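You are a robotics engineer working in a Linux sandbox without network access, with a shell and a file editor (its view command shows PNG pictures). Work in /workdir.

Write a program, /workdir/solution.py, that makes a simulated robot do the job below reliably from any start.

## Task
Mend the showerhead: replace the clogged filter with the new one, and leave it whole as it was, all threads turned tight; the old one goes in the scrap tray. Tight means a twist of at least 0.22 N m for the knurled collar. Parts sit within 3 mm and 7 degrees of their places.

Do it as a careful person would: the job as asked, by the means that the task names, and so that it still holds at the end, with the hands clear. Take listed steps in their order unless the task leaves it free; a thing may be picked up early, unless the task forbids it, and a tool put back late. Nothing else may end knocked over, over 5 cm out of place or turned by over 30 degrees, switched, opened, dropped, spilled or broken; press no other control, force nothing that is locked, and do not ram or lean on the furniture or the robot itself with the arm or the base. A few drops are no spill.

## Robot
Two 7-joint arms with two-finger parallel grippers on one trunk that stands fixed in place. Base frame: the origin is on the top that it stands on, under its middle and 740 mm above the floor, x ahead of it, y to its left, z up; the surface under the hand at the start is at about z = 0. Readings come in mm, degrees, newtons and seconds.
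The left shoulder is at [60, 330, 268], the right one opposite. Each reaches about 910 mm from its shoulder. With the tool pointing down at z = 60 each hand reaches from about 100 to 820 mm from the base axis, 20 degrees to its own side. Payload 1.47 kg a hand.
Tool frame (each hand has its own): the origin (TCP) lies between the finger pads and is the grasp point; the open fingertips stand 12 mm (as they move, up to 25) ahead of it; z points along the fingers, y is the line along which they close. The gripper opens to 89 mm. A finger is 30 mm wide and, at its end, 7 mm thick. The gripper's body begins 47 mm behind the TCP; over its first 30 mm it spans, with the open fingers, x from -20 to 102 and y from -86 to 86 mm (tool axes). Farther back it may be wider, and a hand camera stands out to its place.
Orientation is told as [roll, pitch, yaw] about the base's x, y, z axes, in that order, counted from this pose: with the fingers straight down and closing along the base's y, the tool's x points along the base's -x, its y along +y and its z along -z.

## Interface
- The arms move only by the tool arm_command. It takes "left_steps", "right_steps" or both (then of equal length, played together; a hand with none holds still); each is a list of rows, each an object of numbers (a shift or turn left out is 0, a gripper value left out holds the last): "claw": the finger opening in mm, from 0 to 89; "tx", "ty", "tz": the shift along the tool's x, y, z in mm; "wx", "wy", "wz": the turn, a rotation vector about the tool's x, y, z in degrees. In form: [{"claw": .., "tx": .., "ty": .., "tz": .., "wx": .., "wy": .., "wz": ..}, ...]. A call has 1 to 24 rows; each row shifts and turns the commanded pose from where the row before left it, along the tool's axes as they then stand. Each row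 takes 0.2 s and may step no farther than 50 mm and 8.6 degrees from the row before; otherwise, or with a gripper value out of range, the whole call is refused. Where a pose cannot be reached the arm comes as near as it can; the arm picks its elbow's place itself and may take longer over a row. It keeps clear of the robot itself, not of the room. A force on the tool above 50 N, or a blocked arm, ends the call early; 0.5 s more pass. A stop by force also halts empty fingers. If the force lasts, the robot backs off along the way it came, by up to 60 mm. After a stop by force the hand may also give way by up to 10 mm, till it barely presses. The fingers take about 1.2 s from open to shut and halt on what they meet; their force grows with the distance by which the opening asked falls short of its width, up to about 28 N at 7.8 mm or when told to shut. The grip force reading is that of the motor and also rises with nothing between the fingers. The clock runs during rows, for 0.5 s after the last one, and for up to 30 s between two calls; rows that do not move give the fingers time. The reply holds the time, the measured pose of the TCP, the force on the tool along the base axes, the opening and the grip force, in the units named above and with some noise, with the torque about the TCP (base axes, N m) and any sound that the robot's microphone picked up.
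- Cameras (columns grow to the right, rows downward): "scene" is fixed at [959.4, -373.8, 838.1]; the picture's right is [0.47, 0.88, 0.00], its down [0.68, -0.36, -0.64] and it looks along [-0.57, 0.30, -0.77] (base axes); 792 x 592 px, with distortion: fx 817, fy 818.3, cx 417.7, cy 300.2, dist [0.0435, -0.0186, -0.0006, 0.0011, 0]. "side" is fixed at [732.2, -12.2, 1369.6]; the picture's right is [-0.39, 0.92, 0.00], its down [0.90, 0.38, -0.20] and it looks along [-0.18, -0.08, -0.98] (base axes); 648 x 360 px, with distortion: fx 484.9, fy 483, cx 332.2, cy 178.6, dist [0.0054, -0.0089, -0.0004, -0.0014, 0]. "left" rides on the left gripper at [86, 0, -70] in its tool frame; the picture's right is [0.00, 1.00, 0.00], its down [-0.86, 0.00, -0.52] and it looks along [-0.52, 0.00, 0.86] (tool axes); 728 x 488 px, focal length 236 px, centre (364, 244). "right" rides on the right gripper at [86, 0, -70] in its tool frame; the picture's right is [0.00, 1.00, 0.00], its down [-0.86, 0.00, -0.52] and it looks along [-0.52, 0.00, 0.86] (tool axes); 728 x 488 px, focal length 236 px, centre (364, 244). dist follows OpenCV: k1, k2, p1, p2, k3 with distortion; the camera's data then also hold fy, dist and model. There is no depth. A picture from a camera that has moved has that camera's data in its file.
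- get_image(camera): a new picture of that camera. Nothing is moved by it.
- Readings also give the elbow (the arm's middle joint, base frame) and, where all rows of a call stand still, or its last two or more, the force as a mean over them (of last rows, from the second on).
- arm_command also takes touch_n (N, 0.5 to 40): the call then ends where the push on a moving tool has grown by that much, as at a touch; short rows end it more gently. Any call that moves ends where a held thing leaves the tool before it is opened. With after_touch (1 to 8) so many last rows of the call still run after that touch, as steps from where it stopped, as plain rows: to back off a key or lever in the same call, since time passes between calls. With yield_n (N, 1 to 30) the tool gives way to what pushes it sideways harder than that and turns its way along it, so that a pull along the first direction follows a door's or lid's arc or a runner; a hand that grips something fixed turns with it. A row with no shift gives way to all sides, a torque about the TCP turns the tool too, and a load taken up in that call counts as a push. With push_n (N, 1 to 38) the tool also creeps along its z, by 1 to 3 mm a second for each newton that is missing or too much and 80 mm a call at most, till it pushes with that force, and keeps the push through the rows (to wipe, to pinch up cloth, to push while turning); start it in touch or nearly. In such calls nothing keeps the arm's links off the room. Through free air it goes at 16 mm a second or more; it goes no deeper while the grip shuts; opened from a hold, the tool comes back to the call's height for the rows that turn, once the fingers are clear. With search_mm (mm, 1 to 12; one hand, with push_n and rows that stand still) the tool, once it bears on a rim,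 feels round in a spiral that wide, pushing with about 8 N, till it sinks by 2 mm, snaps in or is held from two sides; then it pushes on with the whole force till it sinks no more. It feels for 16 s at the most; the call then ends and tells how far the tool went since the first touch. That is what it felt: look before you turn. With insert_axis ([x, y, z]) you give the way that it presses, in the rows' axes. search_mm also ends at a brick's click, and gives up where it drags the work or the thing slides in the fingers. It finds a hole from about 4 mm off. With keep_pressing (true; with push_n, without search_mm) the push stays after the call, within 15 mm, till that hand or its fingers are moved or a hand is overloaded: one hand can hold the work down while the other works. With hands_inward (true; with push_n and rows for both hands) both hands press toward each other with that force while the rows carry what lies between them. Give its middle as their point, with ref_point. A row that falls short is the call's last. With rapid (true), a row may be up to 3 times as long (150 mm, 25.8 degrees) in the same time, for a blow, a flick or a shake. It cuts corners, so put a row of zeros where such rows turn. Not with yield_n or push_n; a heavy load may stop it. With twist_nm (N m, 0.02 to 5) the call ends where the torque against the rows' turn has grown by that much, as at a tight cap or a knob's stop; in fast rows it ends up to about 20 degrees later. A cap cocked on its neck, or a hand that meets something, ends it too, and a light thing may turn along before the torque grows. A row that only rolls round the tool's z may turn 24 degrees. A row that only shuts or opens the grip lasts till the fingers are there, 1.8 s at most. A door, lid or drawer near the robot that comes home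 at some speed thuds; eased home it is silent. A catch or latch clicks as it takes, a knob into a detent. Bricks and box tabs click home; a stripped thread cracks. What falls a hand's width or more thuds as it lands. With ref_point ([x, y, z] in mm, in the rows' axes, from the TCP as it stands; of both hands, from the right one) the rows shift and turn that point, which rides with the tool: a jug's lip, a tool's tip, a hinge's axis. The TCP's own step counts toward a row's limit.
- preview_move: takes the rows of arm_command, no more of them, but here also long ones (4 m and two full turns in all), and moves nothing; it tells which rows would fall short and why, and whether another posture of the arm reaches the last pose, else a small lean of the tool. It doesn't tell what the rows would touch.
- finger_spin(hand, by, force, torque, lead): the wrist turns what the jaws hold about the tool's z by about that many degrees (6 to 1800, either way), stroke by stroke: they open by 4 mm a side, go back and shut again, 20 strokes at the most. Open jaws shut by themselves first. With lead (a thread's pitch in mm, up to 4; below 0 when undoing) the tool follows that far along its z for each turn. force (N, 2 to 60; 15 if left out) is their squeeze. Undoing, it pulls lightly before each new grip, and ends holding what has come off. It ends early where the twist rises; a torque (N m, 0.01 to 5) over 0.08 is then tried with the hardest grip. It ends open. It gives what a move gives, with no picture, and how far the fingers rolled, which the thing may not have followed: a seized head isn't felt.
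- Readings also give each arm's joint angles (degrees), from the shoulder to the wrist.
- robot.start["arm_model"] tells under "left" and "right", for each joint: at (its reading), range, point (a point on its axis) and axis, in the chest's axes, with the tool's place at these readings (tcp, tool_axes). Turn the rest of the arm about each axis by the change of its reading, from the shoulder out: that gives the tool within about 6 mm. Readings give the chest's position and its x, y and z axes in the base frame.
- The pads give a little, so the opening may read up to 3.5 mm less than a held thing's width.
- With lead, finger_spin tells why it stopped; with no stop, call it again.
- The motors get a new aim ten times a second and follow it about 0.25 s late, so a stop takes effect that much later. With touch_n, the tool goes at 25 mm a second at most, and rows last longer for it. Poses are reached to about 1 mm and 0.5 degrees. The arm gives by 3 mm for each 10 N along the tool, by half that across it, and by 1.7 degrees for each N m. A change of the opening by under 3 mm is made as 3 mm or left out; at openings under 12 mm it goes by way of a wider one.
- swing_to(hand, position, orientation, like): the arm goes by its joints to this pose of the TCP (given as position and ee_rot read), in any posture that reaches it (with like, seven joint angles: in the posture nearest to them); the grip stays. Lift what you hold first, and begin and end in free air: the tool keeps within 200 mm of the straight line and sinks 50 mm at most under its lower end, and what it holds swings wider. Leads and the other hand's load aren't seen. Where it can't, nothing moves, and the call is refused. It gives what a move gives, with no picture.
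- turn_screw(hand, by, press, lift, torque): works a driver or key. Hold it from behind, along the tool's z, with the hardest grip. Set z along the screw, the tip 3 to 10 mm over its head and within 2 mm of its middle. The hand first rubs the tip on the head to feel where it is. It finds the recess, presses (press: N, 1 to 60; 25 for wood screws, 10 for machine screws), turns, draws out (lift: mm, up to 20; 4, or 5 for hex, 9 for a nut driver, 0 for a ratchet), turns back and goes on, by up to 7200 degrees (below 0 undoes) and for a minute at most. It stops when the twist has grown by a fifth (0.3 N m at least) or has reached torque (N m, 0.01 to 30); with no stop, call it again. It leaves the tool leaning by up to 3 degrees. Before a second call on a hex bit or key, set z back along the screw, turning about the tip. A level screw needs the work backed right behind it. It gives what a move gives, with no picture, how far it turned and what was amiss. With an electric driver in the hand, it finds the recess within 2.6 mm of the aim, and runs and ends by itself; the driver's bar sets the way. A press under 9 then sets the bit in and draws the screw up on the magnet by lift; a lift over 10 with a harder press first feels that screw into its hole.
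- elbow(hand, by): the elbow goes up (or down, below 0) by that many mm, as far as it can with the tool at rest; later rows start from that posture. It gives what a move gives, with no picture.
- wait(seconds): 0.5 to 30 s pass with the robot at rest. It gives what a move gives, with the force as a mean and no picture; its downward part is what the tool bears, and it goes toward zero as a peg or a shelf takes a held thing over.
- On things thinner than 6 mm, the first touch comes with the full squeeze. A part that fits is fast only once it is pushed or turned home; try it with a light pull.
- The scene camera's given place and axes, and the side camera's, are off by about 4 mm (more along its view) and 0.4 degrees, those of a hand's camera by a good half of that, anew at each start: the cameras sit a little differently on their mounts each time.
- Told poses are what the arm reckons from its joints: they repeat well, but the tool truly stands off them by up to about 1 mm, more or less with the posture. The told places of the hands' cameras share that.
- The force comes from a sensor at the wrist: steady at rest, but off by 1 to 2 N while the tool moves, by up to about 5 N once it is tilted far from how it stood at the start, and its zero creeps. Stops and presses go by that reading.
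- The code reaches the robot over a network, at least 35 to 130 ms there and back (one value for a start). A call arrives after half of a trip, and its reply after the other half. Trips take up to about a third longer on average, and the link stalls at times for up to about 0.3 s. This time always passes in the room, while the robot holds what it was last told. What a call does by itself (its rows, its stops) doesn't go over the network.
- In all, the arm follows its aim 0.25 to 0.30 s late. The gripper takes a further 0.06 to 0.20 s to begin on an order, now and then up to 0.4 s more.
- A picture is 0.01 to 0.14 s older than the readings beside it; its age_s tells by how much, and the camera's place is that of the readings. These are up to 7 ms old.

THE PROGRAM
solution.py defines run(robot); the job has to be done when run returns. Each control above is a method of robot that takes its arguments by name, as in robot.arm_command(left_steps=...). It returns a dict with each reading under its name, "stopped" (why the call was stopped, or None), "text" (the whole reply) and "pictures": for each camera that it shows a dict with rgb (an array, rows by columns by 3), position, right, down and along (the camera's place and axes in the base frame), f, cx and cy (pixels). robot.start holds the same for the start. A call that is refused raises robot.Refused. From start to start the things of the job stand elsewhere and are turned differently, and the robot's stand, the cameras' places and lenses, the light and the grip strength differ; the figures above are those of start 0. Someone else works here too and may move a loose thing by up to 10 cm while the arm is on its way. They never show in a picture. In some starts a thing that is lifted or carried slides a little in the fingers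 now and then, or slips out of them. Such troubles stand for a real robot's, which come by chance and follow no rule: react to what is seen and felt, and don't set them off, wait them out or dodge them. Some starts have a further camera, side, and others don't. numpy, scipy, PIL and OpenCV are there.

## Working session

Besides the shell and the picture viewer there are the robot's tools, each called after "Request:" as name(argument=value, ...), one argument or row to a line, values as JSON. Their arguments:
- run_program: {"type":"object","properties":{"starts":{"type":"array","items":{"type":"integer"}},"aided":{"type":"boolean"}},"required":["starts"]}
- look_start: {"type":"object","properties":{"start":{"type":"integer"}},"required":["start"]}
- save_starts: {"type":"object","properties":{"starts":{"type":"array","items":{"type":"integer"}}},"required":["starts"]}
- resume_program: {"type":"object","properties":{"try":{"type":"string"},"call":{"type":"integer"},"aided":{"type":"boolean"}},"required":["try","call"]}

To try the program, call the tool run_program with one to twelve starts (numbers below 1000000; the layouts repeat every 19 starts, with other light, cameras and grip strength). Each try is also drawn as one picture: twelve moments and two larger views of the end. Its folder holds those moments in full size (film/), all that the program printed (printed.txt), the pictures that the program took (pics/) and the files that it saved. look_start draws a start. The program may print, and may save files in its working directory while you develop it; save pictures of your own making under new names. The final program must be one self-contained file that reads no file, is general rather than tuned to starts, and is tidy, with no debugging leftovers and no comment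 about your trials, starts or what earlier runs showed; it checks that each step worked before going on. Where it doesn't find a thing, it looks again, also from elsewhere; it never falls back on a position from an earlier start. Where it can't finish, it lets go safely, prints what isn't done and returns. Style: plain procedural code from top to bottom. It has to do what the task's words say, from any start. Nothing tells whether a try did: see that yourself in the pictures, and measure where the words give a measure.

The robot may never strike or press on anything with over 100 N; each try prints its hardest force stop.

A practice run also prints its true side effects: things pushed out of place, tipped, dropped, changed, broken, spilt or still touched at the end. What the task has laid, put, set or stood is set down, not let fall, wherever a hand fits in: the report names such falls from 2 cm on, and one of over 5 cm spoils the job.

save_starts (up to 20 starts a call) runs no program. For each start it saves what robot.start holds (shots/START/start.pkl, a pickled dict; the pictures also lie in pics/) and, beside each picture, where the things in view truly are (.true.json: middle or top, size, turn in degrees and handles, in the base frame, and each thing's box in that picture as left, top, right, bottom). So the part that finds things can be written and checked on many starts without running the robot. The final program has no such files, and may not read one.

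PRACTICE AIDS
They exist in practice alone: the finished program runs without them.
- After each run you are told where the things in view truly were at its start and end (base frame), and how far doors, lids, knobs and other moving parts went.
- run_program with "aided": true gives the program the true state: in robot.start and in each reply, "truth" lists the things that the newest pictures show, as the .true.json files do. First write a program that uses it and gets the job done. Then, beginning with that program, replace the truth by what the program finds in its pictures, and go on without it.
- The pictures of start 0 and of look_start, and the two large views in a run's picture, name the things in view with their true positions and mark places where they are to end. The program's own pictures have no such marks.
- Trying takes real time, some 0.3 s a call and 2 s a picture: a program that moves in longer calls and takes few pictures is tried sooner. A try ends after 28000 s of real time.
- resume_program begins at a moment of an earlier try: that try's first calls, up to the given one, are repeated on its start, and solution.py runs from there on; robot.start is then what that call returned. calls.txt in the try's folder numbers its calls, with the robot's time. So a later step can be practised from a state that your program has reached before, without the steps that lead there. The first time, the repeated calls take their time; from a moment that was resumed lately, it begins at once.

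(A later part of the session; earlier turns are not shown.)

Request:
run_program(
  starts=[700,701,702,703,704,705,706,707,708,709,710,711],
)

```text
start 700: the program ran to its end; ended at 547 s after 281 calls; force stops 0; side effects: none; picture: runs/081_start700/film.png
truly, at the start (base frame, mm): new filter middle [355.0, -132.0, 30.0], turned -26.0 degrees; spray face middle [550.0, -25.0, 96.0], turned 0.0 degrees; knurled collar middle [550.0, -25.0, 79.0], turned 0.0 degrees; scrap tray top [820.0, 81.0, 4.0], turned 8.0 degrees; leaflet middle [475.0, 190.0, 133.0], turned 17.0 degrees
truly, at the end (base frame, mm): spray face middle [550.0, -25.0, 96.0], turned 0.0 degrees; knurled collar middle [550.0, -25.0, 79.0], turned 114.0 degrees; clogged filter middle [833.0, 90.0, 34.0], turned -3.0 degrees; scrap tray top [820.0, 82.0, 4.0], turned 8.0 degrees; leaflet middle [475.0, 190.0, 133.0], turned 17.0 degrees
The collar is tightened with 0.46 N m.
The new filter is in, the showerhead is whole and tight, and the clogged filter is in the scrap tray.

start 701: the program ran to its end; ended at 593 s after 318 calls; force stops 0; side effects: none; picture: runs/081_start701/film.png
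truly, at the start (base frame, mm): new filter middle [26.0, 92.0, 30.0], turned 103.0 degrees; spray face middle [175.0, 150.0, 96.0], turned -90.0 degrees; knurled collar middle [175.0, 150.0, 79.0], turned -90.0 degrees; scrap tray top [143.0, -60.0, 4.0], turned -72.0 degrees; leaflet middle [495.0, 202.0, 133.0], turned -83.0 degrees; tape measure middle [545.0, -130.0, 33.0], turned -3.0 degrees; scrap tray middle [143.0, -60.0, 14.0], turned -72.0 degrees
truly, at the end (base frame, mm): spray face middle [176.0, 150.0, 96.0], turned -90.0 degrees; knurled collar middle [175.0, 150.0, 79.0], turned -48.0 degrees; clogged filter middle [143.0, -58.0, 34.0], turned -90.0 degrees; scrap tray top [143.0, -60.0, 4.0], turned -72.0 degrees; scrap tray middle [143.0, -60.0, 14.0], turned -72.0 degrees; leaflet middle [495.0, 202.0, 133.0], turned -83.0 degrees; tape measure middle [545.0, -130.0, 33.0], turned -3.0 degrees
Trouble: the disc was not between the jaws.
The collar is tightened with 0.68 N m.
The new filter is in, the showerhead is whole and tight, and the clogged filter is in the scrap tray.

start 702: the program ran to its end; ended at 548 s after 284 calls; force stops 0; side effects: none; picture: runs/081_start702/film.png
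truly, at the start (base frame, mm): new filter middle [366.0, -291.0, 30.0], turned 143.0 degrees; spray face middle [400.0, -75.0, 96.0], turned 0.0 degrees; knurled collar middle [400.0, -75.0, 79.0], turned 0.0 degrees; scrap tray top [697.0, 47.0, 4.0], turned -12.0 degrees; leaflet middle [376.0, 107.0, 133.0], turned 0.0 degrees
truly, at the end (base frame, mm): spray face middle [400.0, -75.0, 96.0], turned 0.0 degrees; knurled collar middle [400.0, -75.0, 79.0], turned 105.0 degrees; clogged filter middle [698.0, 48.0, 34.0], turned 0.0 degrees; scrap tray top [697.0, 47.0, 4.0], turned -12.0 degrees; tape measure middle [681.0, 295.0, 33.0], turned 87.0 degrees; leaflet middle [376.0, 107.0, 133.0], turned 0.0 degrees; scrap tray middle [697.0, 47.0, 14.0], turned -12.0 degrees; small spray bottle middle [940.0, 335.0, 112.0], turned -20.0 degrees
The collar is tightened with 0.44 N m.
The new filter is in, the showerhead is whole and tight, and the clogged filter is in the scrap tray.

start 703: the program ran to its end; ended at 743 s after 409 calls; force stops 0; side effects: none; picture: runs/081_start703/film.png
truly, at the start (base frame, mm): new filter middle [269.0, -78.0, 30.0], turned 75.0 degrees; spray face middle [400.0, -75.0, 96.0], turned 0.0 degrees; knurled collar middle [400.0, -75.0, 79.0], turned 0.0 degrees; scrap tray top [696.0, -2.0, 4.0], turned -7.0 degrees; leaflet middle [284.0, 122.0, 133.0], turned 6.0 degrees; scrap tray middle [696.0, -2.0, 14.0], turned -7.0 degrees; tape measure middle [681.0, 295.0, 33.0], turned 87.0 degrees
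truly, at the end (base frame, mm): spray face middle [400.0, -75.0, 96.0], turned 1.0 degrees; knurled collar middle [400.0, -75.0, 79.0], turned 105.0 degrees; clogged filter middle [694.0, -5.0, 34.0], turned 20.0 degrees; scrap tray top [696.0, -2.0, 4.0], turned -7.0 degrees; tape measure middle [681.0, 295.0, 33.0], turned 87.0 degrees; small spray bottle trigger middle [911.0, 345.0, 180.0], turned to -0.0 degrees (shut 0.0, open 20.0); scrap tray middle [696.0, -2.0, 14.0], turned -7.0 degrees; leaflet middle [284.0, 122.0, 133.0], turned 6.0 degrees; small spray bottle middle [940.0, 335.0, 112.0], turned -20.0 degrees
truly, parts that move: small spray bottle trigger turns from 0 (shut) to 20 (open) degrees: -0 at the start, -0 to -0 on the way, -0 at the end
Trouble: the collar has slid in the fingers.
Trouble: the old filter slipped out of the fingers.
Trouble: the old filter slipped out of the fingers.
Trouble: the new filter lies otherwise than was thought.
Trouble: the new filter slipped out of the fingers.
Trouble: the new filter slipped out of the fingers.
Trouble: the collar is not where it was expected.
The collar is tightened with 0.50 N m.
The new filter is in, the showerhead is whole and tight, and the clogged filter is in the scrap tray.

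start 704: the program ran to its end; ended at 556 s after 281 calls; force stops 0; side effects: none; picture: runs/081_start704/film.png
truly, at the start (base frame, mm): new filter middle [209.0, -17.0, 30.0], turned 151.0 degrees; spray face middle [275.0, -250.0, 96.0], turned -90.0 degrees; knurled collar middle [275.0, -250.0, 79.0], turned -90.0 degrees; scrap tray top [257.0, -485.0, 4.0], turned -116.0 degrees; scrap tray middle [257.0, -485.0, 14.0], turned -116.0 degrees; leaflet middle [527.0, -234.0, 133.0], turned -87.0 degrees; tape measure middle [645.0, -530.0, 33.0], turned -3.0 degrees
truly, at the end (base frame, mm): spray face middle [275.0, -251.0, 96.0], turned -90.0 degrees; knurled collar middle [275.0, -250.0, 79.0], turned 21.0 degrees; clogged filter middle [262.0, -470.0, 34.0], turned -90.0 degrees; scrap tray top [257.0, -485.0, 4.0], turned -116.0 degrees; leaflet middle [527.0, -234.0, 133.0], turned -87.0 degrees
The collar is tightened with 0.42 N m.
The new filter is in, the showerhead is whole and tight, and the clogged filter is in the scrap tray.

start 705: the program ran to its end; ended at 604 s after 320 calls; force stops 0; side effects: none; picture: runs/081_start705/film.png
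truly, at the start (base frame, mm): new filter middle [378.0, -42.0, 30.0], turned 43.0 degrees; spray face middle [500.0, -75.0, 96.0], turned 0.0 degrees; knurled collar middle [500.0, -75.0, 79.0], turned 0.0 degrees; scrap tray top [705.0, -99.0, 4.0], turned 22.0 degrees; leaflet middle [508.0, 167.0, 133.0], turned 7.0 degrees
truly, at the end (base frame, mm): spray face middle [500.0, -75.0, 96.0], turned 1.0 degrees; knurled collar middle [500.0, -75.0, 79.0], turned 113.0 degrees; clogged filter middle [706.0, -102.0, 34.0], turned 0.0 degrees; scrap tray top [705.0, -99.0, 4.0], turned 22.0 degrees; leaflet middle [508.0, 167.0, 133.0], turned 7.0 degrees; tape measure middle [781.0, 295.0, 33.0], turned 87.0 degrees; scrap tray middle [705.0, -99.0, 14.0], turned 22.0 degrees; small spray bottle trigger middle [1011.0, 345.0, 180.0], turned to -0.0 degrees (shut 0.0, open 20.0)
truly, parts that move: small spray bottle trigger turns from 0 (shut) to 20 (open) degrees: -0 at the start, -0 to -0 on the way, -0 at the end
Trouble: the collar slipped out of the fingers.
Trouble: the collar lies otherwise than was thought.
The collar is tightened with 0.45 N m.
The new filter is in, the showerhead is whole and tight, and the clogged filter is in the scrap tray.

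start 706: the program ran to its end; ended at 597 s after 310 calls; force stops 0; side effects: none; picture: runs/081_start706/film.png
truly, at the start (base frame, mm): new filter middle [134.0, -16.0, 30.0], turned 70.0 degrees; spray face middle [225.0, 100.0, 96.0], turned -90.0 degrees; knurled collar middle [225.0, 100.0, 79.0], turned -90.0 degrees; scrap tray top [191.0, -160.0, 4.0], turned -115.0 degrees; leaflet middle [507.0, 205.0, 133.0], turned -97.0 degrees; tape measure middle [595.0, -180.0, 33.0], turned -3.0 degrees; scrap tray middle [191.0, -160.0, 14.0], turned -115.0 degrees; small spray bottle trigger middle [645.0, -411.0, 180.0], turned to -0.0 degrees (shut 0.0, open 20.0)
truly, at the end (base frame, mm): spray face middle [226.0, 100.0, 96.0], turned -94.0 degrees; knurled collar middle [225.0, 100.0, 79.0], turned 12.0 degrees; clogged filter middle [192.0, -160.0, 34.0], turned -90.0 degrees; scrap tray top [191.0, -160.0, 4.0], turned -115.0 degrees; leaflet middle [507.0, 205.0, 133.0], turned -97.0 degrees; scrap tray middle [191.0, -160.0, 14.0], turned -115.0 degrees; tape measure middle [595.0, -180.0, 33.0], turned -3.0 degrees
truly, parts that move: small spray bottle trigger turns from 0 (shut) to 20 (open) degrees: -0 at the start, -0 to -0 on the way, -0 at the end
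Trouble: the face is not where it was expected.
The collar is tightened with 0.57 N m.
The new filter is in, the showerhead is whole and tight, and the clogged filter is in the scrap tray.

start 707: the program ran to its end; ended at 567 s after 299 calls; force stops 0; side effects: none; picture: runs/081_start707/film.png
truly, at the start (base frame, mm): new filter middle [191.0, 242.0, 30.0], turned -161.0 degrees; spray face middle [225.0, 50.0, 96.0], turned -90.0 degrees; knurled collar middle [225.0, 50.0, 79.0], turned -90.0 degrees; scrap tray top [156.0, -106.0, 4.0], turned -72.0 degrees; leaflet middle [488.0, 51.0, 133.0], turned -86.0 degrees; scrap tray middle [156.0, -106.0, 14.0], turned -72.0 degrees; tape measure middle [595.0, -230.0, 33.0], turned -3.0 degrees
truly, at the end (base frame, mm): spray face middle [225.0, 50.0, 96.0], turned -90.0 degrees; knurled collar middle [225.0, 50.0, 79.0], turned 17.0 degrees; clogged filter middle [154.0, -107.0, 34.0], turned -90.0 degrees; scrap tray top [156.0, -106.0, 4.0], turned -72.0 degrees; leaflet middle [488.0, 51.0, 133.0], turned -86.0 degrees; small spray bottle trigger middle [646.0, -461.0, 180.0], turned to -0.0 degrees (shut 0.0, open 20.0); tape measure middle [595.0, -230.0, 33.0], turned -3.0 degrees
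truly, parts that move: small spray bottle trigger turns from 0 (shut) to 20 (open) degrees: -0 at the start, -0 to -0 on the way, -0 at the end
The collar is tightened with 0.64 N m.
The new filter is in, the showerhead is whole and tight, and the clogged filter is in the scrap tray.

start 708: the program ran to its end; ended at 558 s after 284 calls; force stops 0; side effects: none; picture: runs/081_start708/film.png
truly, at the start (base frame, mm): new filter middle [147.0, 178.0, 30.0], turned -47.0 degrees; spray face middle [225.0, -100.0, 96.0], turned -90.0 degrees; knurled collar middle [225.0, -100.0, 79.0], turned -90.0 degrees; scrap tray top [254.0, -310.0, 4.0], turned -88.0 degrees; leaflet middle [548.0, -103.0, 133.0], turned -82.0 degrees; scrap tray middle [254.0, -310.0, 14.0], turned -88.0 degrees; tape measure middle [595.0, -380.0, 33.0], turned -3.0 degrees
truly, at the end (base frame, mm): spray face middle [225.0, -101.0, 96.0], turned -90.0 degrees; knurled collar middle [225.0, -100.0, 79.0], turned 25.0 degrees; clogged filter middle [254.0, -310.0, 34.0], turned -50.0 degrees; scrap tray top [254.0, -310.0, 4.0], turned -88.0 degrees; leaflet middle [548.0, -103.0, 133.0], turned -82.0 degrees; tape measure middle [595.0, -380.0, 33.0], turned -3.0 degrees; scrap tray middle [254.0, -310.0, 14.0], turned -88.0 degrees
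The collar is tightened with 0.42 N m.
The new filter is in, the showerhead is whole and tight, and the clogged filter is in the scrap tray.

start 709: the program ran to its end; ended at 558 s after 284 calls; force stops 0; side effects: none; picture: runs/081_start709/film.png
truly, at the start (base frame, mm): new filter middle [221.0, 326.0, 30.0], turned -173.0 degrees; spray face middle [175.0, 0.0, 96.0], turned -90.0 degrees; knurled collar middle [175.0, 0.0, 79.0], turned -90.0 degrees; scrap tray top [91.0, -195.0, 4.0], turned -107.0 degrees; leaflet middle [463.0, 129.0, 133.0], turned -75.0 degrees; tape measure middle [545.0, -280.0, 33.0], turned -3.0 degrees
truly, at the end (base frame, mm): spray face middle [176.0, 0.0, 96.0], turned -90.0 degrees; knurled collar middle [175.0, 0.0, 79.0], turned 15.0 degrees; clogged filter middle [95.0, -193.0, 34.0], turned -90.0 degrees; scrap tray top [91.0, -195.0, 4.0], turned -107.0 degrees; leaflet middle [463.0, 129.0, 133.0], turned -75.0 degrees; tape measure middle [545.0, -280.0, 33.0], turned -3.0 degrees; scrap tray middle [91.0, -195.0, 14.0], turned -107.0 degrees
The collar is tightened with 0.43 N m.
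The new filter is in, the showerhead is whole and tight, and the clogged filter is in the scrap tray.

start 710: the program ran to its end; ended at 575 s after 300 calls; force stops 0; side effects: none; picture: runs/081_start710/film.png
truly, at the start (base frame, mm): new filter middle [227.0, -132.0, 30.0], turned -139.0 degrees; spray face middle [500.0, -75.0, 96.0], turned 0.0 degrees; knurled collar middle [500.0, -75.0, 79.0], turned 0.0 degrees; scrap tray top [696.0, -61.0, 4.0], turned 12.0 degrees; leaflet middle [394.0, 130.0, 133.0], turned -1.0 degrees
truly, at the end (base frame, mm): spray face middle [500.0, -75.0, 96.0], turned 0.0 degrees; knurled collar middle [500.0, -75.0, 79.0], turned 111.0 degrees; clogged filter middle [695.0, -58.0, 34.0], turned 0.0 degrees; scrap tray top [696.0, -61.0, 4.0], turned 12.0 degrees; leaflet middle [394.0, 130.0, 133.0], turned -1.0 degrees; scrap tray middle [696.0, -61.0, 14.0], turned 12.0 degrees
The collar is tightened with 0.49 N m.
The new filter is in, the showerhead is whole and tight, and the clogged filter is in the scrap tray.

start 711: the program ran to its end; ended at 599 s after 312 calls; force stops 0; side effects: none; picture: runs/081_start711/film.png
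truly, at the start (base frame, mm): new filter middle [216.0, -322.0, 30.0], turned 167.0 degrees; spray face middle [75.0, -100.0, 96.0], turned 90.0 degrees; knurled collar middle [75.0, -100.0, 79.0], turned 90.0 degrees; scrap tray top [196.0, 97.0, 4.0], turned 86.0 degrees; scrap tray middle [196.0, 97.0, 14.0], turned 86.0 degrees
truly, at the end (base frame, mm): spray face middle [75.0, -100.0, 96.0], turned 90.0 degrees; knurled collar middle [75.0, -100.0, 79.0], turned 179.0 degrees; clogged filter middle [197.0, 97.0, 34.0], turned 90.0 degrees; scrap tray top [196.0, 97.0, 4.0], turned 86.0 degrees; scrap tray middle [196.0, 97.0, 14.0], turned 86.0 degrees
The collar is tightened with 0.55 N m.
The new filter is in, the showerhead is whole and tight, and the clogged filter is in the scrap tray.
```

View /workdir/runs/081_start703/film.png

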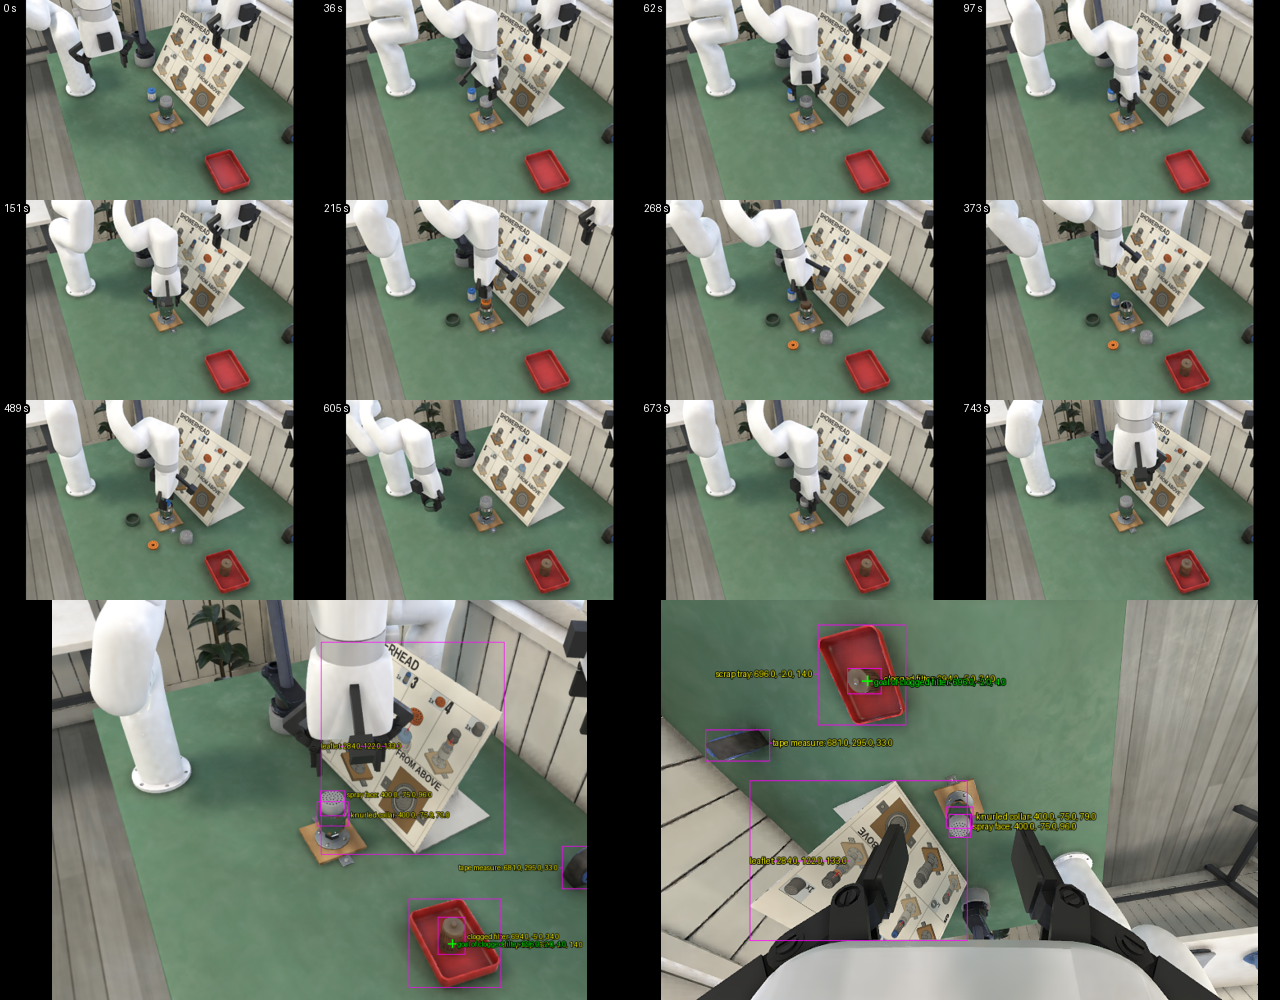

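```bash
cd /workdir && cp solution.py tmp/final_candidate6.py; cat tmp/bench6.txt | tail -20; ls runs/081_start703 runs/081_start703/film
```

```text
114 old right 90 new right 109
('055_start139', '232_scene', 'old filter', 95, 95, 0.22)
('057_start145', '173_scene', 'disc', 361, 77, 0.28)
('057_start145', '182_scene', 'disc', 357, 77, 0.27)
('057_start145', '217_scene', 'disc', 335, 77, 0.26)
('079_start1152', '300_scene', 'face', 204, 26, 0.31)
errors old/new [ 5.  14.1] [ 5. 15.]
runs/081_start703:
calls.txt
film
film.png
pics
printed.txt
solution.py

runs/081_start703/film:
00_0s.png
01_36s.png
02_62s.png
03_97s.png
04_151s.png
05_215s.png
06_268s.png
07_373s.png
08_489s.png
09_605s.png
10_673s.png
11_743s.png
```

Request:
run_program(
  starts=[712,713,714,715,716,717,718,719,720,721,722,723],
)

```text
start 712: the program ran to its end; ended at 598 s after 323 calls; force stops 0; side effects: none; picture: runs/082_start712/film.png
truly, at the start (base frame, mm): new filter middle [458.0, 262.0, 30.0], turned 102.0 degrees; spray face middle [301.0, 194.0, 96.0], turned -135.0 degrees; knurled collar middle [301.0, 194.0, 79.0], turned -135.0 degrees; scrap tray top [153.0, 94.0, 4.0], turned -165.0 degrees; leaflet middle [468.0, 9.0, 133.0], turned -145.0 degrees; scrap tray middle [153.0, 94.0, 14.0], turned -165.0 degrees
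truly, at the end (base frame, mm): spray face middle [301.0, 195.0, 96.0], turned -174.0 degrees; knurled collar middle [301.0, 194.0, 79.0], turned -21.0 degrees; clogged filter middle [173.0, 90.0, 34.0], turned -135.0 degrees; scrap tray top [153.0, 94.0, 4.0], turned -165.0 degrees; leaflet middle [468.0, 9.0, 133.0], turned -145.0 degrees; tape measure middle [364.0, -265.0, 33.0], turned -48.0 degrees; scrap tray middle [153.0, 94.0, 14.0], turned -165.0 degrees
truly, parts that move: small spray bottle trigger turns from 0 (shut) to 20 (open) degrees: -0 at the start, -0 to -0 on the way, -0 at the end
Trouble: the scrap tray is not where it was expected.
Trouble: the new filter is not where it was expected.
The collar is tightened with 0.47 N m.
The new filter is in, the showerhead is whole and tight, and the clogged filter is in the scrap tray.

start 713: the program ran to its end; ended at 559 s after 287 calls; force stops 0; side effects: none; picture: runs/082_start713/film.png
truly, at the start (base frame, mm): new filter middle [194.0, -194.0, 30.0], turned -49.0 degrees; spray face middle [400.0, -75.0, 96.0], turned 0.0 degrees; knurled collar middle [400.0, -75.0, 79.0], turned 0.0 degrees; scrap tray top [649.0, -135.0, 4.0], turned -5.0 degrees; leaflet middle [347.0, 99.0, 133.0], turned -2.0 degrees; scrap tray middle [649.0, -135.0, 14.0], turned -5.0 degrees
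truly, at the end (base frame, mm): spray face middle [401.0, -75.0, 96.0], turned 0.0 degrees; knurled collar middle [400.0, -75.0, 79.0], turned 103.0 degrees; clogged filter middle [649.0, -132.0, 34.0], turned 0.0 degrees; scrap tray top [649.0, -135.0, 4.0], turned -5.0 degrees; scrap tray middle [649.0, -135.0, 14.0], turned -5.0 degrees; leaflet middle [347.0, 99.0, 133.0], turned -2.0 degrees; tape measure middle [681.0, 295.0, 33.0], turned 87.0 degrees
The collar is tightened with 0.69 N m.
The new filter is in, the showerhead is whole and tight, and the clogged filter is in the scrap tray.

start 714: the program ran to its end; ended at 568 s after 297 calls; force stops 0; side effects: none; picture: runs/082_start714/film.png
truly, at the start (base frame, mm): new filter middle [319.0, 70.0, 30.0], turned -45.0 degrees; spray face middle [225.0, 0.0, 96.0], turned -90.0 degrees; knurled collar middle [225.0, 0.0, 79.0], turned -90.0 degrees; scrap tray top [88.0, -162.0, 4.0], turned -123.0 degrees; leaflet middle [532.0, 22.0, 133.0], turned -84.0 degrees; tape measure middle [595.0, -280.0, 33.0], turned -3.0 degrees; scrap tray middle [88.0, -162.0, 14.0], turned -123.0 degrees
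truly, at the end (base frame, mm): spray face middle [225.0, 0.0, 96.0], turned -90.0 degrees; knurled collar middle [225.0, 0.0, 79.0], turned 20.0 degrees; clogged filter middle [100.0, -145.0, 34.0], turned -90.0 degrees; scrap tray top [88.0, -162.0, 4.0], turned -123.0 degrees; leaflet middle [532.0, 22.0, 133.0], turned -84.0 degrees; small spray bottle trigger middle [646.0, -511.0, 180.0], turned to -0.0 degrees (shut 0.0, open 20.0); tape measure middle [595.0, -280.0, 33.0], turned -3.0 degrees
truly, parts that move: small spray bottle trigger turns from 0 (shut) to 20 (open) degrees: -0 at the start, -0 to -0 on the way, -0 at the end
The collar is tightened with 0.50 N m.
The new filter is in, the showerhead is whole and tight, and the clogged filter is in the scrap tray.

start 715: the program ran to its end; ended at 582 s after 315 calls; force stops 0; side effects: none; picture: runs/082_start715/film.png
truly, at the start (base frame, mm): new filter middle [367.0, 342.0, 30.0], turned -140.0 degrees; spray face middle [301.0, 194.0, 96.0], turned -135.0 degrees; knurled collar middle [301.0, 194.0, 79.0], turned -135.0 degrees; scrap tray top [132.0, 78.0, 4.0], turned -137.0 degrees; leaflet middle [485.0, 61.0, 133.0], turned -140.0 degrees; scrap tray middle [132.0, 78.0, 14.0], turned -137.0 degrees; tape measure middle [364.0, -265.0, 33.0], turned -48.0 degrees
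truly, at the end (base frame, mm): spray face middle [301.0, 194.0, 96.0], turned -135.0 degrees; knurled collar middle [301.0, 194.0, 79.0], turned -22.0 degrees; clogged filter middle [132.0, 76.0, 34.0], turned -135.0 degrees; scrap tray top [132.0, 78.0, 4.0], turned -137.0 degrees; leaflet middle [485.0, 61.0, 133.0], turned -140.0 degrees; tape measure middle [364.0, -265.0, 33.0], turned -48.0 degrees; scrap tray middle [132.0, 78.0, 14.0], turned -137.0 degrees; small spray bottle trigger middle [236.0, -464.0, 180.0], turned to -0.0 degrees (shut 0.0, open 20.0)
truly, parts that move: small spray bottle trigger turns from 0 (shut) to 20 (open) degrees: -0 at the start, -0 to -0 on the way, -0 at the end
The collar is tightened with 0.41 N m.
The new filter is in, the showerhead is whole and tight, and the clogged filter is in the scrap tray.

start 716: the program ran to its end; ended at 609 s after 327 calls; force stops 0; side effects: none; picture: runs/082_start716/film.png
truly, at the start (base frame, mm): new filter middle [167.0, -162.0, 30.0], turned -67.0 degrees; spray face middle [500.0, -75.0, 96.0], turned 0.0 degrees; knurled collar middle [500.0, -75.0, 79.0], turned 0.0 degrees; scrap tray top [751.0, -78.0, 4.0], turned 20.0 degrees; leaflet middle [457.0, 165.0, 133.0], turned 13.0 degrees
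truly, at the end (base frame, mm): spray face middle [500.0, -75.0, 96.0], turned -1.0 degrees; knurled collar middle [500.0, -75.0, 79.0], turned 109.0 degrees; clogged filter middle [751.0, -78.0, 34.0], turned 0.0 degrees; scrap tray top [751.0, -78.0, 4.0], turned 20.0 degrees; leaflet middle [457.0, 165.0, 133.0], turned 13.0 degrees; scrap tray middle [751.0, -78.0, 14.0], turned 20.0 degrees; tape measure middle [781.0, 295.0, 33.0], turned 87.0 degrees
Trouble: the disc was not between the jaws.
The collar is tightened with 0.46 N m.
The new filter is in, the showerhead is whole and tight, and the clogged filter is in the scrap tray.

start 717: the program ran to its end; ended at 550 s after 284 calls; force stops 0; side effects: none; picture: runs/082_start717/film.png
truly, at the start (base frame, mm): new filter middle [272.0, 133.0, 30.0], turned -155.0 degrees; spray face middle [175.0, 50.0, 96.0], turned -90.0 degrees; knurled collar middle [175.0, 50.0, 79.0], turned -90.0 degrees; scrap tray top [172.0, -130.0, 4.0], turned -58.0 degrees; leaflet middle [492.0, 64.0, 133.0], turned -89.0 degrees; tape measure middle [545.0, -230.0, 33.0], turned -3.0 degrees; scrap tray middle [172.0, -130.0, 14.0], turned -58.0 degrees; small spray bottle trigger middle [596.0, -461.0, 180.0], turned to -0.0 degrees (shut 0.0, open 20.0)
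truly, at the end (base frame, mm): spray face middle [175.0, 50.0, 96.0], turned -108.0 degrees; knurled collar middle [175.0, 50.0, 79.0], turned -5.0 degrees; clogged filter middle [172.0, -132.0, 34.0], turned -91.0 degrees; scrap tray top [172.0, -130.0, 4.0], turned -58.0 degrees; leaflet middle [492.0, 64.0, 133.0], turned -89.0 degrees; scrap tray middle [172.0, -130.0, 14.0], turned -58.0 degrees; tape measure middle [545.0, -230.0, 33.0], turned -3.0 degrees
truly, parts that move: small spray bottle trigger turns from 0 (shut) to 20 (open) degrees: -0 at the start, -0 to -0 on the way, -0 at the end
The collar is tightened with 0.55 N m.
The new filter is in, the showerhead is whole and tight, and the clogged filter is in the scrap tray.

start 718: the program ran to its end; ended at 600 s after 304 calls; force stops 0; side effects: none; picture: runs/082_start718/film.png
truly, at the start (base frame, mm): new filter middle [94.0, -16.0, 30.0], turned 52.0 degrees; spray face middle [275.0, -250.0, 96.0], turned -90.0 degrees; knurled collar middle [275.0, -250.0, 79.0], turned -90.0 degrees; scrap tray top [237.0, -547.0, 4.0], turned -103.0 degrees; scrap tray middle [237.0, -547.0, 14.0], turned -103.0 degrees; leaflet middle [573.0, -241.0, 133.0], turned -91.0 degrees; tape measure middle [645.0, -530.0, 33.0], turned -3.0 degrees
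truly, at the end (base frame, mm): spray face middle [275.0, -250.0, 96.0], turned -89.0 degrees; knurled collar middle [275.0, -250.0, 79.0], turned 23.0 degrees; clogged filter middle [235.0, -554.0, 34.0], turned -90.0 degrees; scrap tray top [237.0, -547.0, 4.0], turned -103.0 degrees; leaflet middle [573.0, -241.0, 133.0], turned -91.0 degrees
The collar is tightened with 0.57 N m.
The new filter is in, the showerhead is whole and tight, and the clogged filter is in the scrap tray.

start 719: the program ran to its end; ended at 572 s after 295 calls; force stops 0; side effects: none; picture: runs/082_start719/film.png
truly, at the start (base frame, mm): new filter middle [355.0, -132.0, 30.0], turned -26.0 degrees; spray face middle [550.0, -25.0, 96.0], turned 0.0 degrees; knurled collar middle [550.0, -25.0, 79.0], turned 0.0 degrees; scrap tray top [820.0, 81.0, 4.0], turned 8.0 degrees; leaflet middle [475.0, 190.0, 133.0], turned 17.0 degrees
truly, at the end (base frame, mm): spray face middle [551.0, -25.0, 96.0], turned -1.0 degrees; knurled collar middle [550.0, -25.0, 79.0], turned 113.0 degrees; clogged filter middle [832.0, 89.0, 34.0], turned -3.0 degrees; scrap tray top [820.0, 81.0, 4.0], turned 8.0 degrees; leaflet middle [475.0, 190.0, 133.0], turned 17.0 degrees
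truly, parts that move: small spray bottle trigger turns from 0 (shut) to 20 (open) degrees: -0 at the start, -0 to -0 on the way, -0 at the end
The collar is tightened with 0.43 N m.
The new filter is in, the showerhead is whole and tight, and the clogged filter is in the scrap tray.

start 720: the program ran to its end; ended at 572 s after 286 calls; force stops 0; side effects: none; picture: runs/082_start720/film.png
truly, at the start (base frame, mm): new filter middle [26.0, 92.0, 30.0], turned 103.0 degrees; spray face middle [175.0, 150.0, 96.0], turned -90.0 degrees; knurled collar middle [175.0, 150.0, 79.0], turned -90.0 degrees; scrap tray top [143.0, -60.0, 4.0], turned -72.0 degrees; leaflet middle [495.0, 202.0, 133.0], turned -83.0 degrees; tape measure middle [545.0, -130.0, 33.0], turned -3.0 degrees; scrap tray middle [143.0, -60.0, 14.0], turned -72.0 degrees
truly, at the end (base frame, mm): spray face middle [176.0, 150.0, 96.0], turned -89.0 degrees; knurled collar middle [175.0, 150.0, 79.0], turned 22.0 degrees; clogged filter middle [146.0, -58.0, 34.0], turned -90.0 degrees; scrap tray top [143.0, -60.0, 4.0], turned -72.0 degrees; scrap tray middle [143.0, -60.0, 14.0], turned -72.0 degrees; leaflet middle [495.0, 202.0, 133.0], turned -83.0 degrees; tape measure middle [545.0, -130.0, 33.0], turned -3.0 degrees
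The collar is tightened with 0.61 N m.
The new filter is in, the showerhead is whole and tight, and the clogged filter is in the scrap tray.

start 721: the program ran to its end; ended at 672 s after 361 calls; force stops 0; side effects: none; picture: runs/082_start721/film.png
truly, at the start (base frame, mm): new filter middle [366.0, -291.0, 30.0], turned 143.0 degrees; spray face middle [400.0, -75.0, 96.0], turned 0.0 degrees; knurled collar middle [400.0, -75.0, 79.0], turned 0.0 degrees; scrap tray top [697.0, 47.0, 4.0], turned -12.0 degrees; leaflet middle [376.0, 107.0, 133.0], turned 0.0 degrees; scrap tray middle [697.0, 47.0, 14.0], turned -12.0 degrees
truly, at the end (base frame, mm): spray face middle [401.0, -75.0, 96.0], turned -91.0 degrees; knurled collar middle [400.0, -75.0, 79.0], turned 102.0 degrees; clogged filter middle [701.0, 38.0, 34.0], turned 4.0 degrees; scrap tray top [697.0, 47.0, 4.0], turned -12.0 degrees; leaflet middle [376.0, 107.0, 133.0], turned 0.0 degrees; scrap tray middle [697.0, 47.0, 14.0], turned -12.0 degrees; tape measure middle [681.0, 295.0, 33.0], turned 87.0 degrees; small spray bottle trigger middle [911.0, 345.0, 180.0], turned to -0.0 degrees (shut 0.0, open 20.0)
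truly, parts that move: small spray bottle trigger turns from 0 (shut) to 20 (open) degrees: -0 at the start, -0 to -0 on the way, -0 at the end
Trouble: the face slipped out of the fingers.
Trouble: the face lay too cramped to be taken.
The collar is tightened with 0.56 N m.
The new filter is in, the showerhead is whole and tight, and the clogged filter is in the scrap tray.

start 722: the program ran to its end; ended at 559 s after 284 calls; force stops 0; side effects: none; picture: runs/082_start722/film.png
truly, at the start (base frame, mm): new filter middle [269.0, -78.0, 30.0], turned 75.0 degrees; spray face middle [400.0, -75.0, 96.0], turned 0.0 degrees; knurled collar middle [400.0, -75.0, 79.0], turned 0.0 degrees; scrap tray top [696.0, -2.0, 4.0], turned -7.0 degrees; leaflet middle [284.0, 122.0, 133.0], turned 6.0 degrees
truly, at the end (base frame, mm): spray face middle [400.0, -75.0, 96.0], turned -4.0 degrees; knurled collar middle [400.0, -75.0, 79.0], turned 103.0 degrees; clogged filter middle [696.0, -2.0, 34.0], turned 24.0 degrees; scrap tray top [696.0, -2.0, 4.0], turned -7.0 degrees; tape measure middle [681.0, 295.0, 33.0], turned 87.0 degrees; scrap tray middle [696.0, -2.0, 14.0], turned -7.0 degrees; leaflet middle [284.0, 122.0, 133.0], turned 6.0 degrees
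The collar is tightened with 0.58 N m.
The new filter is in, the showerhead is whole and tight, and the clogged filter is in the scrap tray.

start 723: the program ran to its end; ended at 587 s after 305 calls; force stops 0; side effects: none; picture: runs/082_start723/film.png
truly, at the start (base frame, mm): new filter middle [209.0, -17.0, 30.0], turned 151.0 degrees; spray face middle [275.0, -250.0, 96.0], turned -90.0 degrees; knurled collar middle [275.0, -250.0, 79.0], turned -90.0 degrees; scrap tray top [257.0, -485.0, 4.0], turned -116.0 degrees; leaflet middle [527.0, -234.0, 133.0], turned -87.0 degrees; scrap tray middle [257.0, -485.0, 14.0], turned -116.0 degrees; tape measure middle [645.0, -530.0, 33.0], turned -3.0 degrees; small spray bottle trigger middle [695.0, -761.0, 180.0], turned to -0.0 degrees (shut 0.0, open 20.0)
truly, at the end (base frame, mm): spray face middle [276.0, -250.0, 96.0], turned -90.0 degrees; knurled collar middle [275.0, -250.0, 79.0], turned 18.0 degrees; clogged filter middle [269.0, -465.0, 34.0], turned -90.0 degrees; scrap tray top [257.0, -485.0, 4.0], turned -116.0 degrees; leaflet middle [527.0, -234.0, 133.0], turned -87.0 degrees
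truly, parts that move: small spray bottle trigger turns from 0 (shut) to 20 (open) degrees: -0 at the start, -0 to -0 on the way, -0 at the end
The collar is tightened with 0.56 N m.
The new filter is in, the showerhead is whole and tight, and the clogged filter is in the scrap tray.
```

```bash
cd /workdir && cat tmp/mont.py | head -30; python tmp/mont.py tmp/ends.png 6 0.4 $(for d in runs/081_start7* runs/082_start7*; do ls $d/film/11_*; done); ls -la tmp/ends.png; head -5 runs/082_start716/calls.txt; wc -l runs/082_start716/calls.txt; ls runs/082_start716/pics | tr '\n' ' '; echo; ls runs/081_start701/pics | tr '\n' ' '
```

```text
import sys,cv2,numpy as np,os
# mont.py out cols scale files...
out,cols,sc=sys.argv[1],int(sys.argv[2]),float(sys.argv[3])
crop=None
fs=sys.argv[4:]
if ',' in fs[0]: crop=list(map(int,fs[0].split(',')));fs=fs[1:]
ims=[]
for f in fs:
    im=cv2.imread(f)
    if crop: im=im[crop[1]:crop[3],crop[0]:crop[2]]
    im=cv2.resize(im,None,fx=sc,fy=sc,interpolation=cv2.INTER_CUBIC if sc>1 else cv2.INTER_AREA)
    p=f.split('/'); cv2.putText(im,(p[1] if len(p)>2 else '')+' '+p[-1][:-4],(4,14),0,.5,(0,255,255),1)
    ims.append(im)
H=max(i.shape[0] for i in ims);W=max(i.shape[1] for i in ims)
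rows=(len(ims)+cols-1)//cols
M=np.zeros((H*rows,W*cols,3),np.uint8)
for k,i in enumerate(ims): M[k//cols*H:k//cols*H+i.shape[0],k%cols*W:k%cols*W+i.shape[1]]=i
cv2.imwrite(out,M)
-rw-r--r-- 1 agent agent 1428838 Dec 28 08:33 tmp/ends.png
1 4.7 s preview_move
2 9.9 s arm_command
3 11.3 s arm_command
4 12.4 s elbow
5 13.1 s preview_move
327 runs/082_start716/calls.txt
000_left.json 000_left.png 000_right.json 000_right.png 000_scene.json 000_scene.png 000_side.json 000_side.png 010_scene.json 010_scene.png 011_right.json 011_right.png 012_left.json 012_left.png 013_side.json 013_side.png 014_scene.json 014_scene.png 015_right.json 015_right.png 016_left.json 016_left.png 017_side.json 017_side.png 024_right.json 024_right.png 027_right.json 027_right.png 031_right.json 031_right.png 035_right.json 035_right.png 039_right.json 039_right.png 099_right.json 099_right.png 105_right.json 105_right.png 112_right.json 112_right.png 122_right.json 122_right.png 127_right.json 127_right.png 134_right.json 134_right.png 143_right.json 143_right.png 148_right.json 148_right.png 155_right.json 155_right.png 164_right.json 164_right.png 169_right.json 169_right.png 177_right.json 177_right.png 181_right.json 181_right.png 189_right.json 189_right.png 198_right.json 198_right.png 207_right.json 207_right.png 212_right.json 212_right.png 222_right.json 222_right.png 226_right.json 226_right.png 235_right.json 235_right.png 236_scene.json 236_scene.png 237_right.json 237_right.png 238_left.json 238_left.png 239_side.json 239_side.png 244_right.json 244_right.png 249_right.json 249_right.png 254_right.json 254_right.png 260_right.json 260_right.png 262_right.json 262_right.png 267_right.json 267_right.png 274_right.json 274_right.png 278_right.json 278_right.png 284_right.json 284_right.png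 287_right.json 287_right.png 292_right.json 292_right.png 298_right.json 298_right.png 303_right.json 303_right.png 309_right.json 309_right.png 311_right.json 311_right.png 316_right.json 316_right.png 364_right.json 364_right.png 365_scene.json 365_scene.png 366_right.json 366_right.png 367_left.json 367_left.png 368_side.json 368_side.png 
000_left.json 000_left.png 000_right.json 000_right.png 000_scene.json 000_scene.png 000_side.json 000_side.png 008_scene.json 008_scene.png 009_right.json 009_right.png 010_left.json 010_left.png 011_side.json 011_side.png 012_scene.json 012_scene.png 013_right.json 013_right.png 014_left.json 014_left.png 015_side.json 015_side.png 022_right.json 022_right.png 025_right.json 025_right.png 029_right.json 029_right.png 033_right.json 033_right.png 036_right.json 036_right.png 095_right.json 095_right.png 101_right.json 101_right.png 108_right.json 108_right.png 117_right.json 117_right.png 122_right.json 122_right.png 129_right.json 129_right.png 138_right.json 138_right.png 144_right.json 144_right.png 150_right.json 150_right.png 159_right.json 159_right.png 165_right.json 165_right.png 175_right.json 175_right.png 179_right.json 179_right.png 189_right.json 189_right.png 194_right.json 194_right.png 204_right.json 204_right.png 208_right.json 208_right.png 217_right.json 217_right.png 218_scene.json 218_scene.png 219_right.json 219_right.png 220_left.json 220_left.png 221_side.json 221_side.png 226_right.json 226_right.png 231_right.json 231_right.png 237_right.json 237_right.png 243_right.json 243_right.png 245_right.json 245_right.png 251_right.json 251_right.png 257_right.json 257_right.png 261_right.json 261_right.png 271_right.json 271_right.png 273_right.json 273_right.png 279_right.json 279_right.png 285_right.json 285_right.png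 289_right.json 289_right.png 296_right.json 296_right.png 298_right.json 298_right.png 303_right.json 303_right.png 353_right.json 353_right.png 354_scene.json 354_scene.png 355_right.json 355_right.png 356_left.json 356_left.png 357_side.json 357_side.png 
```

View /workdir/runs/082_start721/film.png

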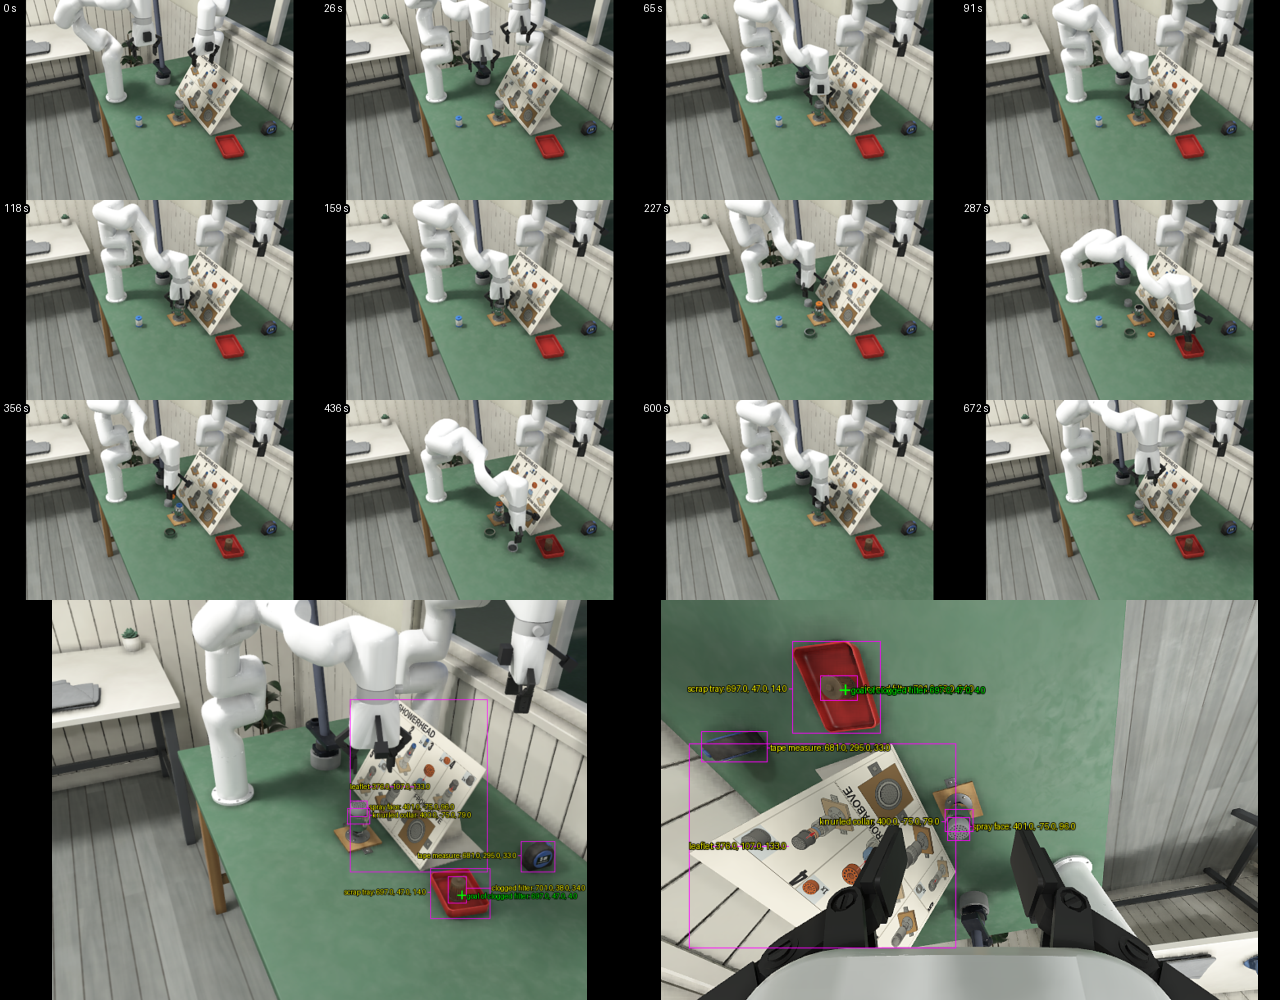

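View /workdir/tmp/ends.png

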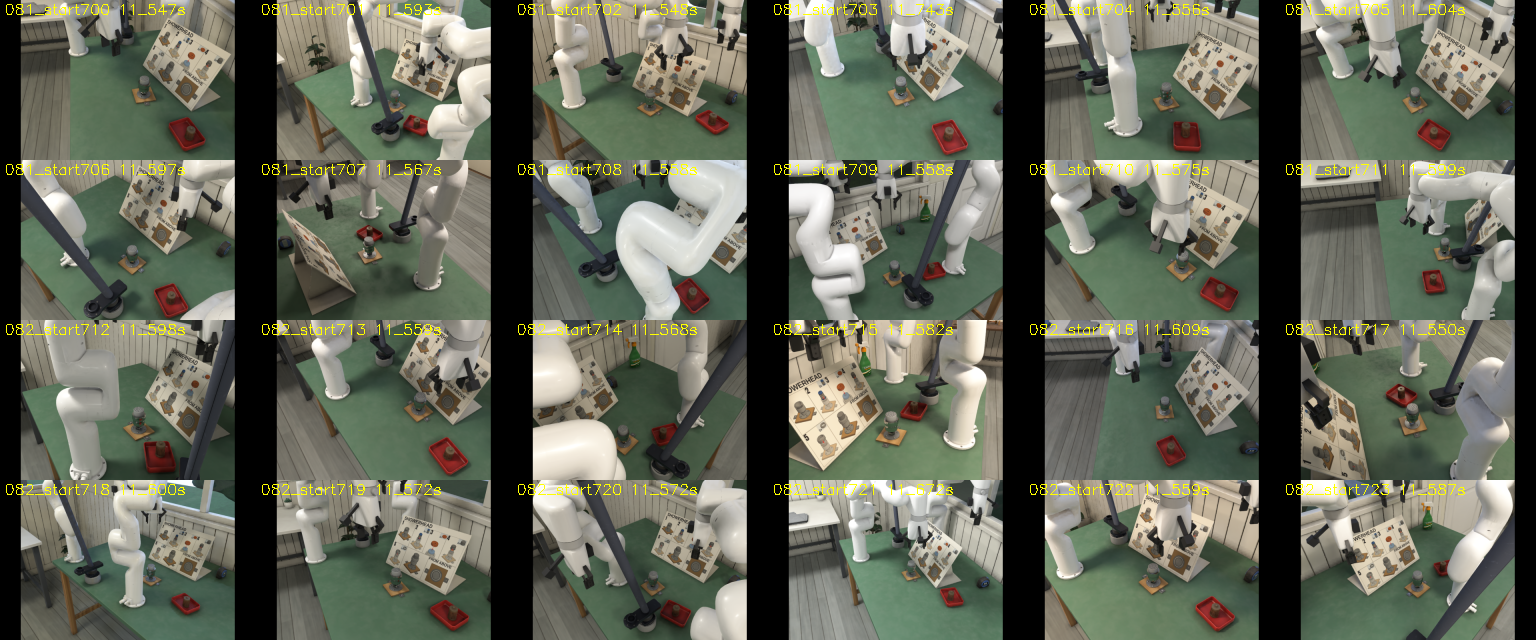

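```bash
cd /workdir && python tmp/mont.py tmp/m.png 4 0.6 runs/082_start716/pics/{222,226,235,244}_right.png runs/081_start701/pics/{204,208,217,226}_right.png
```

```text
(no output)
```

View /workdir/tmp/m.png

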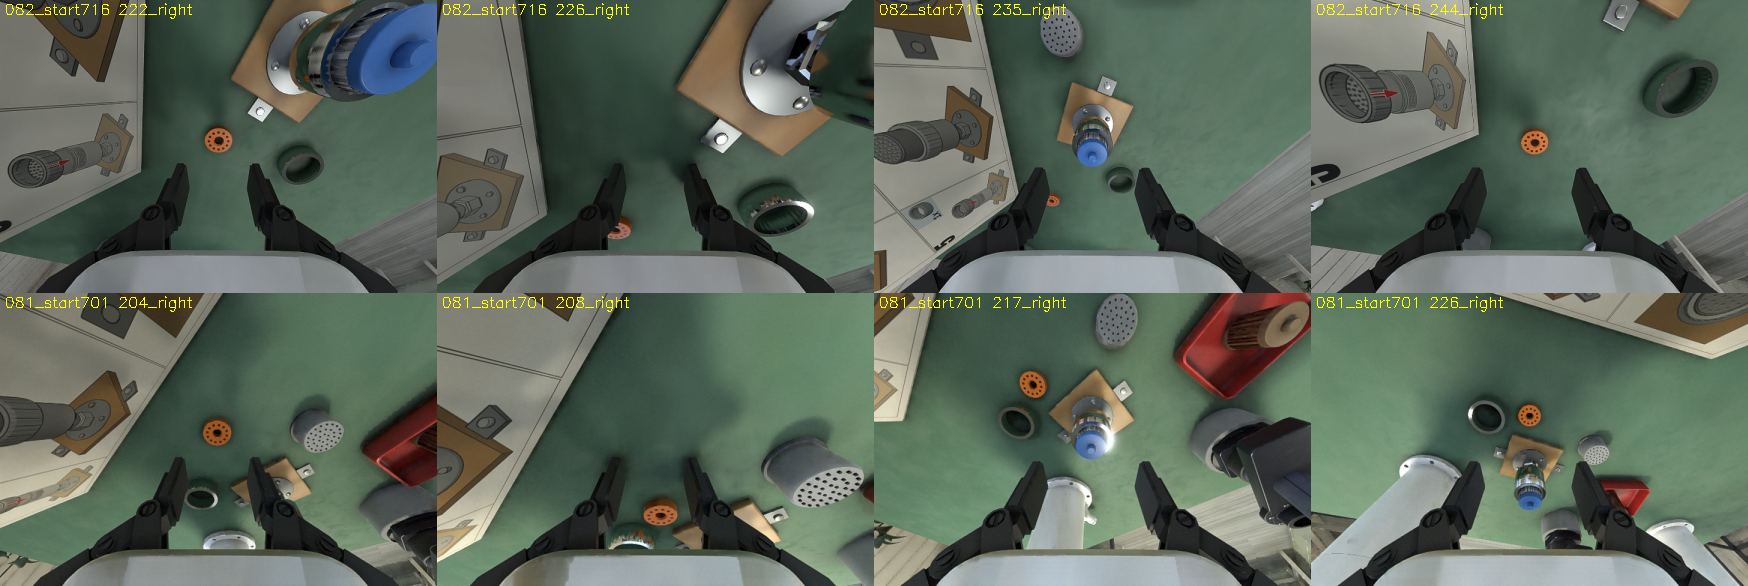

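```bash
cd /workdir && cmp solution.py runs/082_start723/solution.py && cmp solution.py runs/081_start700/solution.py && echo identical; grep -nE "open\(|imwrite|imread|truth|pickle|debug" solution.py; grep -h "Trouble" runs/08[12]_start7*/printed.txt | sort | uniq -c; grep -h "tightened" runs/08[12]_start7*/printed.txt | sort | sed -n '1p;$p'
```

```text
identical
      1 Trouble: the collar has slid in the fingers.
      1 Trouble: the collar is not where it was expected.
      1 Trouble: the collar lies otherwise than was thought.
      1 Trouble: the collar slipped out of the fingers.
      2 Trouble: the disc was not between the jaws.
      1 Trouble: the face is not where it was expected.
      1 Trouble: the face lay too cramped to be taken.
      1 Trouble: the face slipped out of the fingers.
      1 Trouble: the new filter is not where it was expected.
      1 Trouble: the new filter lies otherwise than was thought.
      2 Trouble: the new filter slipped out of the fingers.
      2 Trouble: the old filter slipped out of the fingers.
      1 Trouble: the scrap tray is not where it was expected.
The collar is tightened with 0.41 N m.
The collar is tightened with 0.69 N m.
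```

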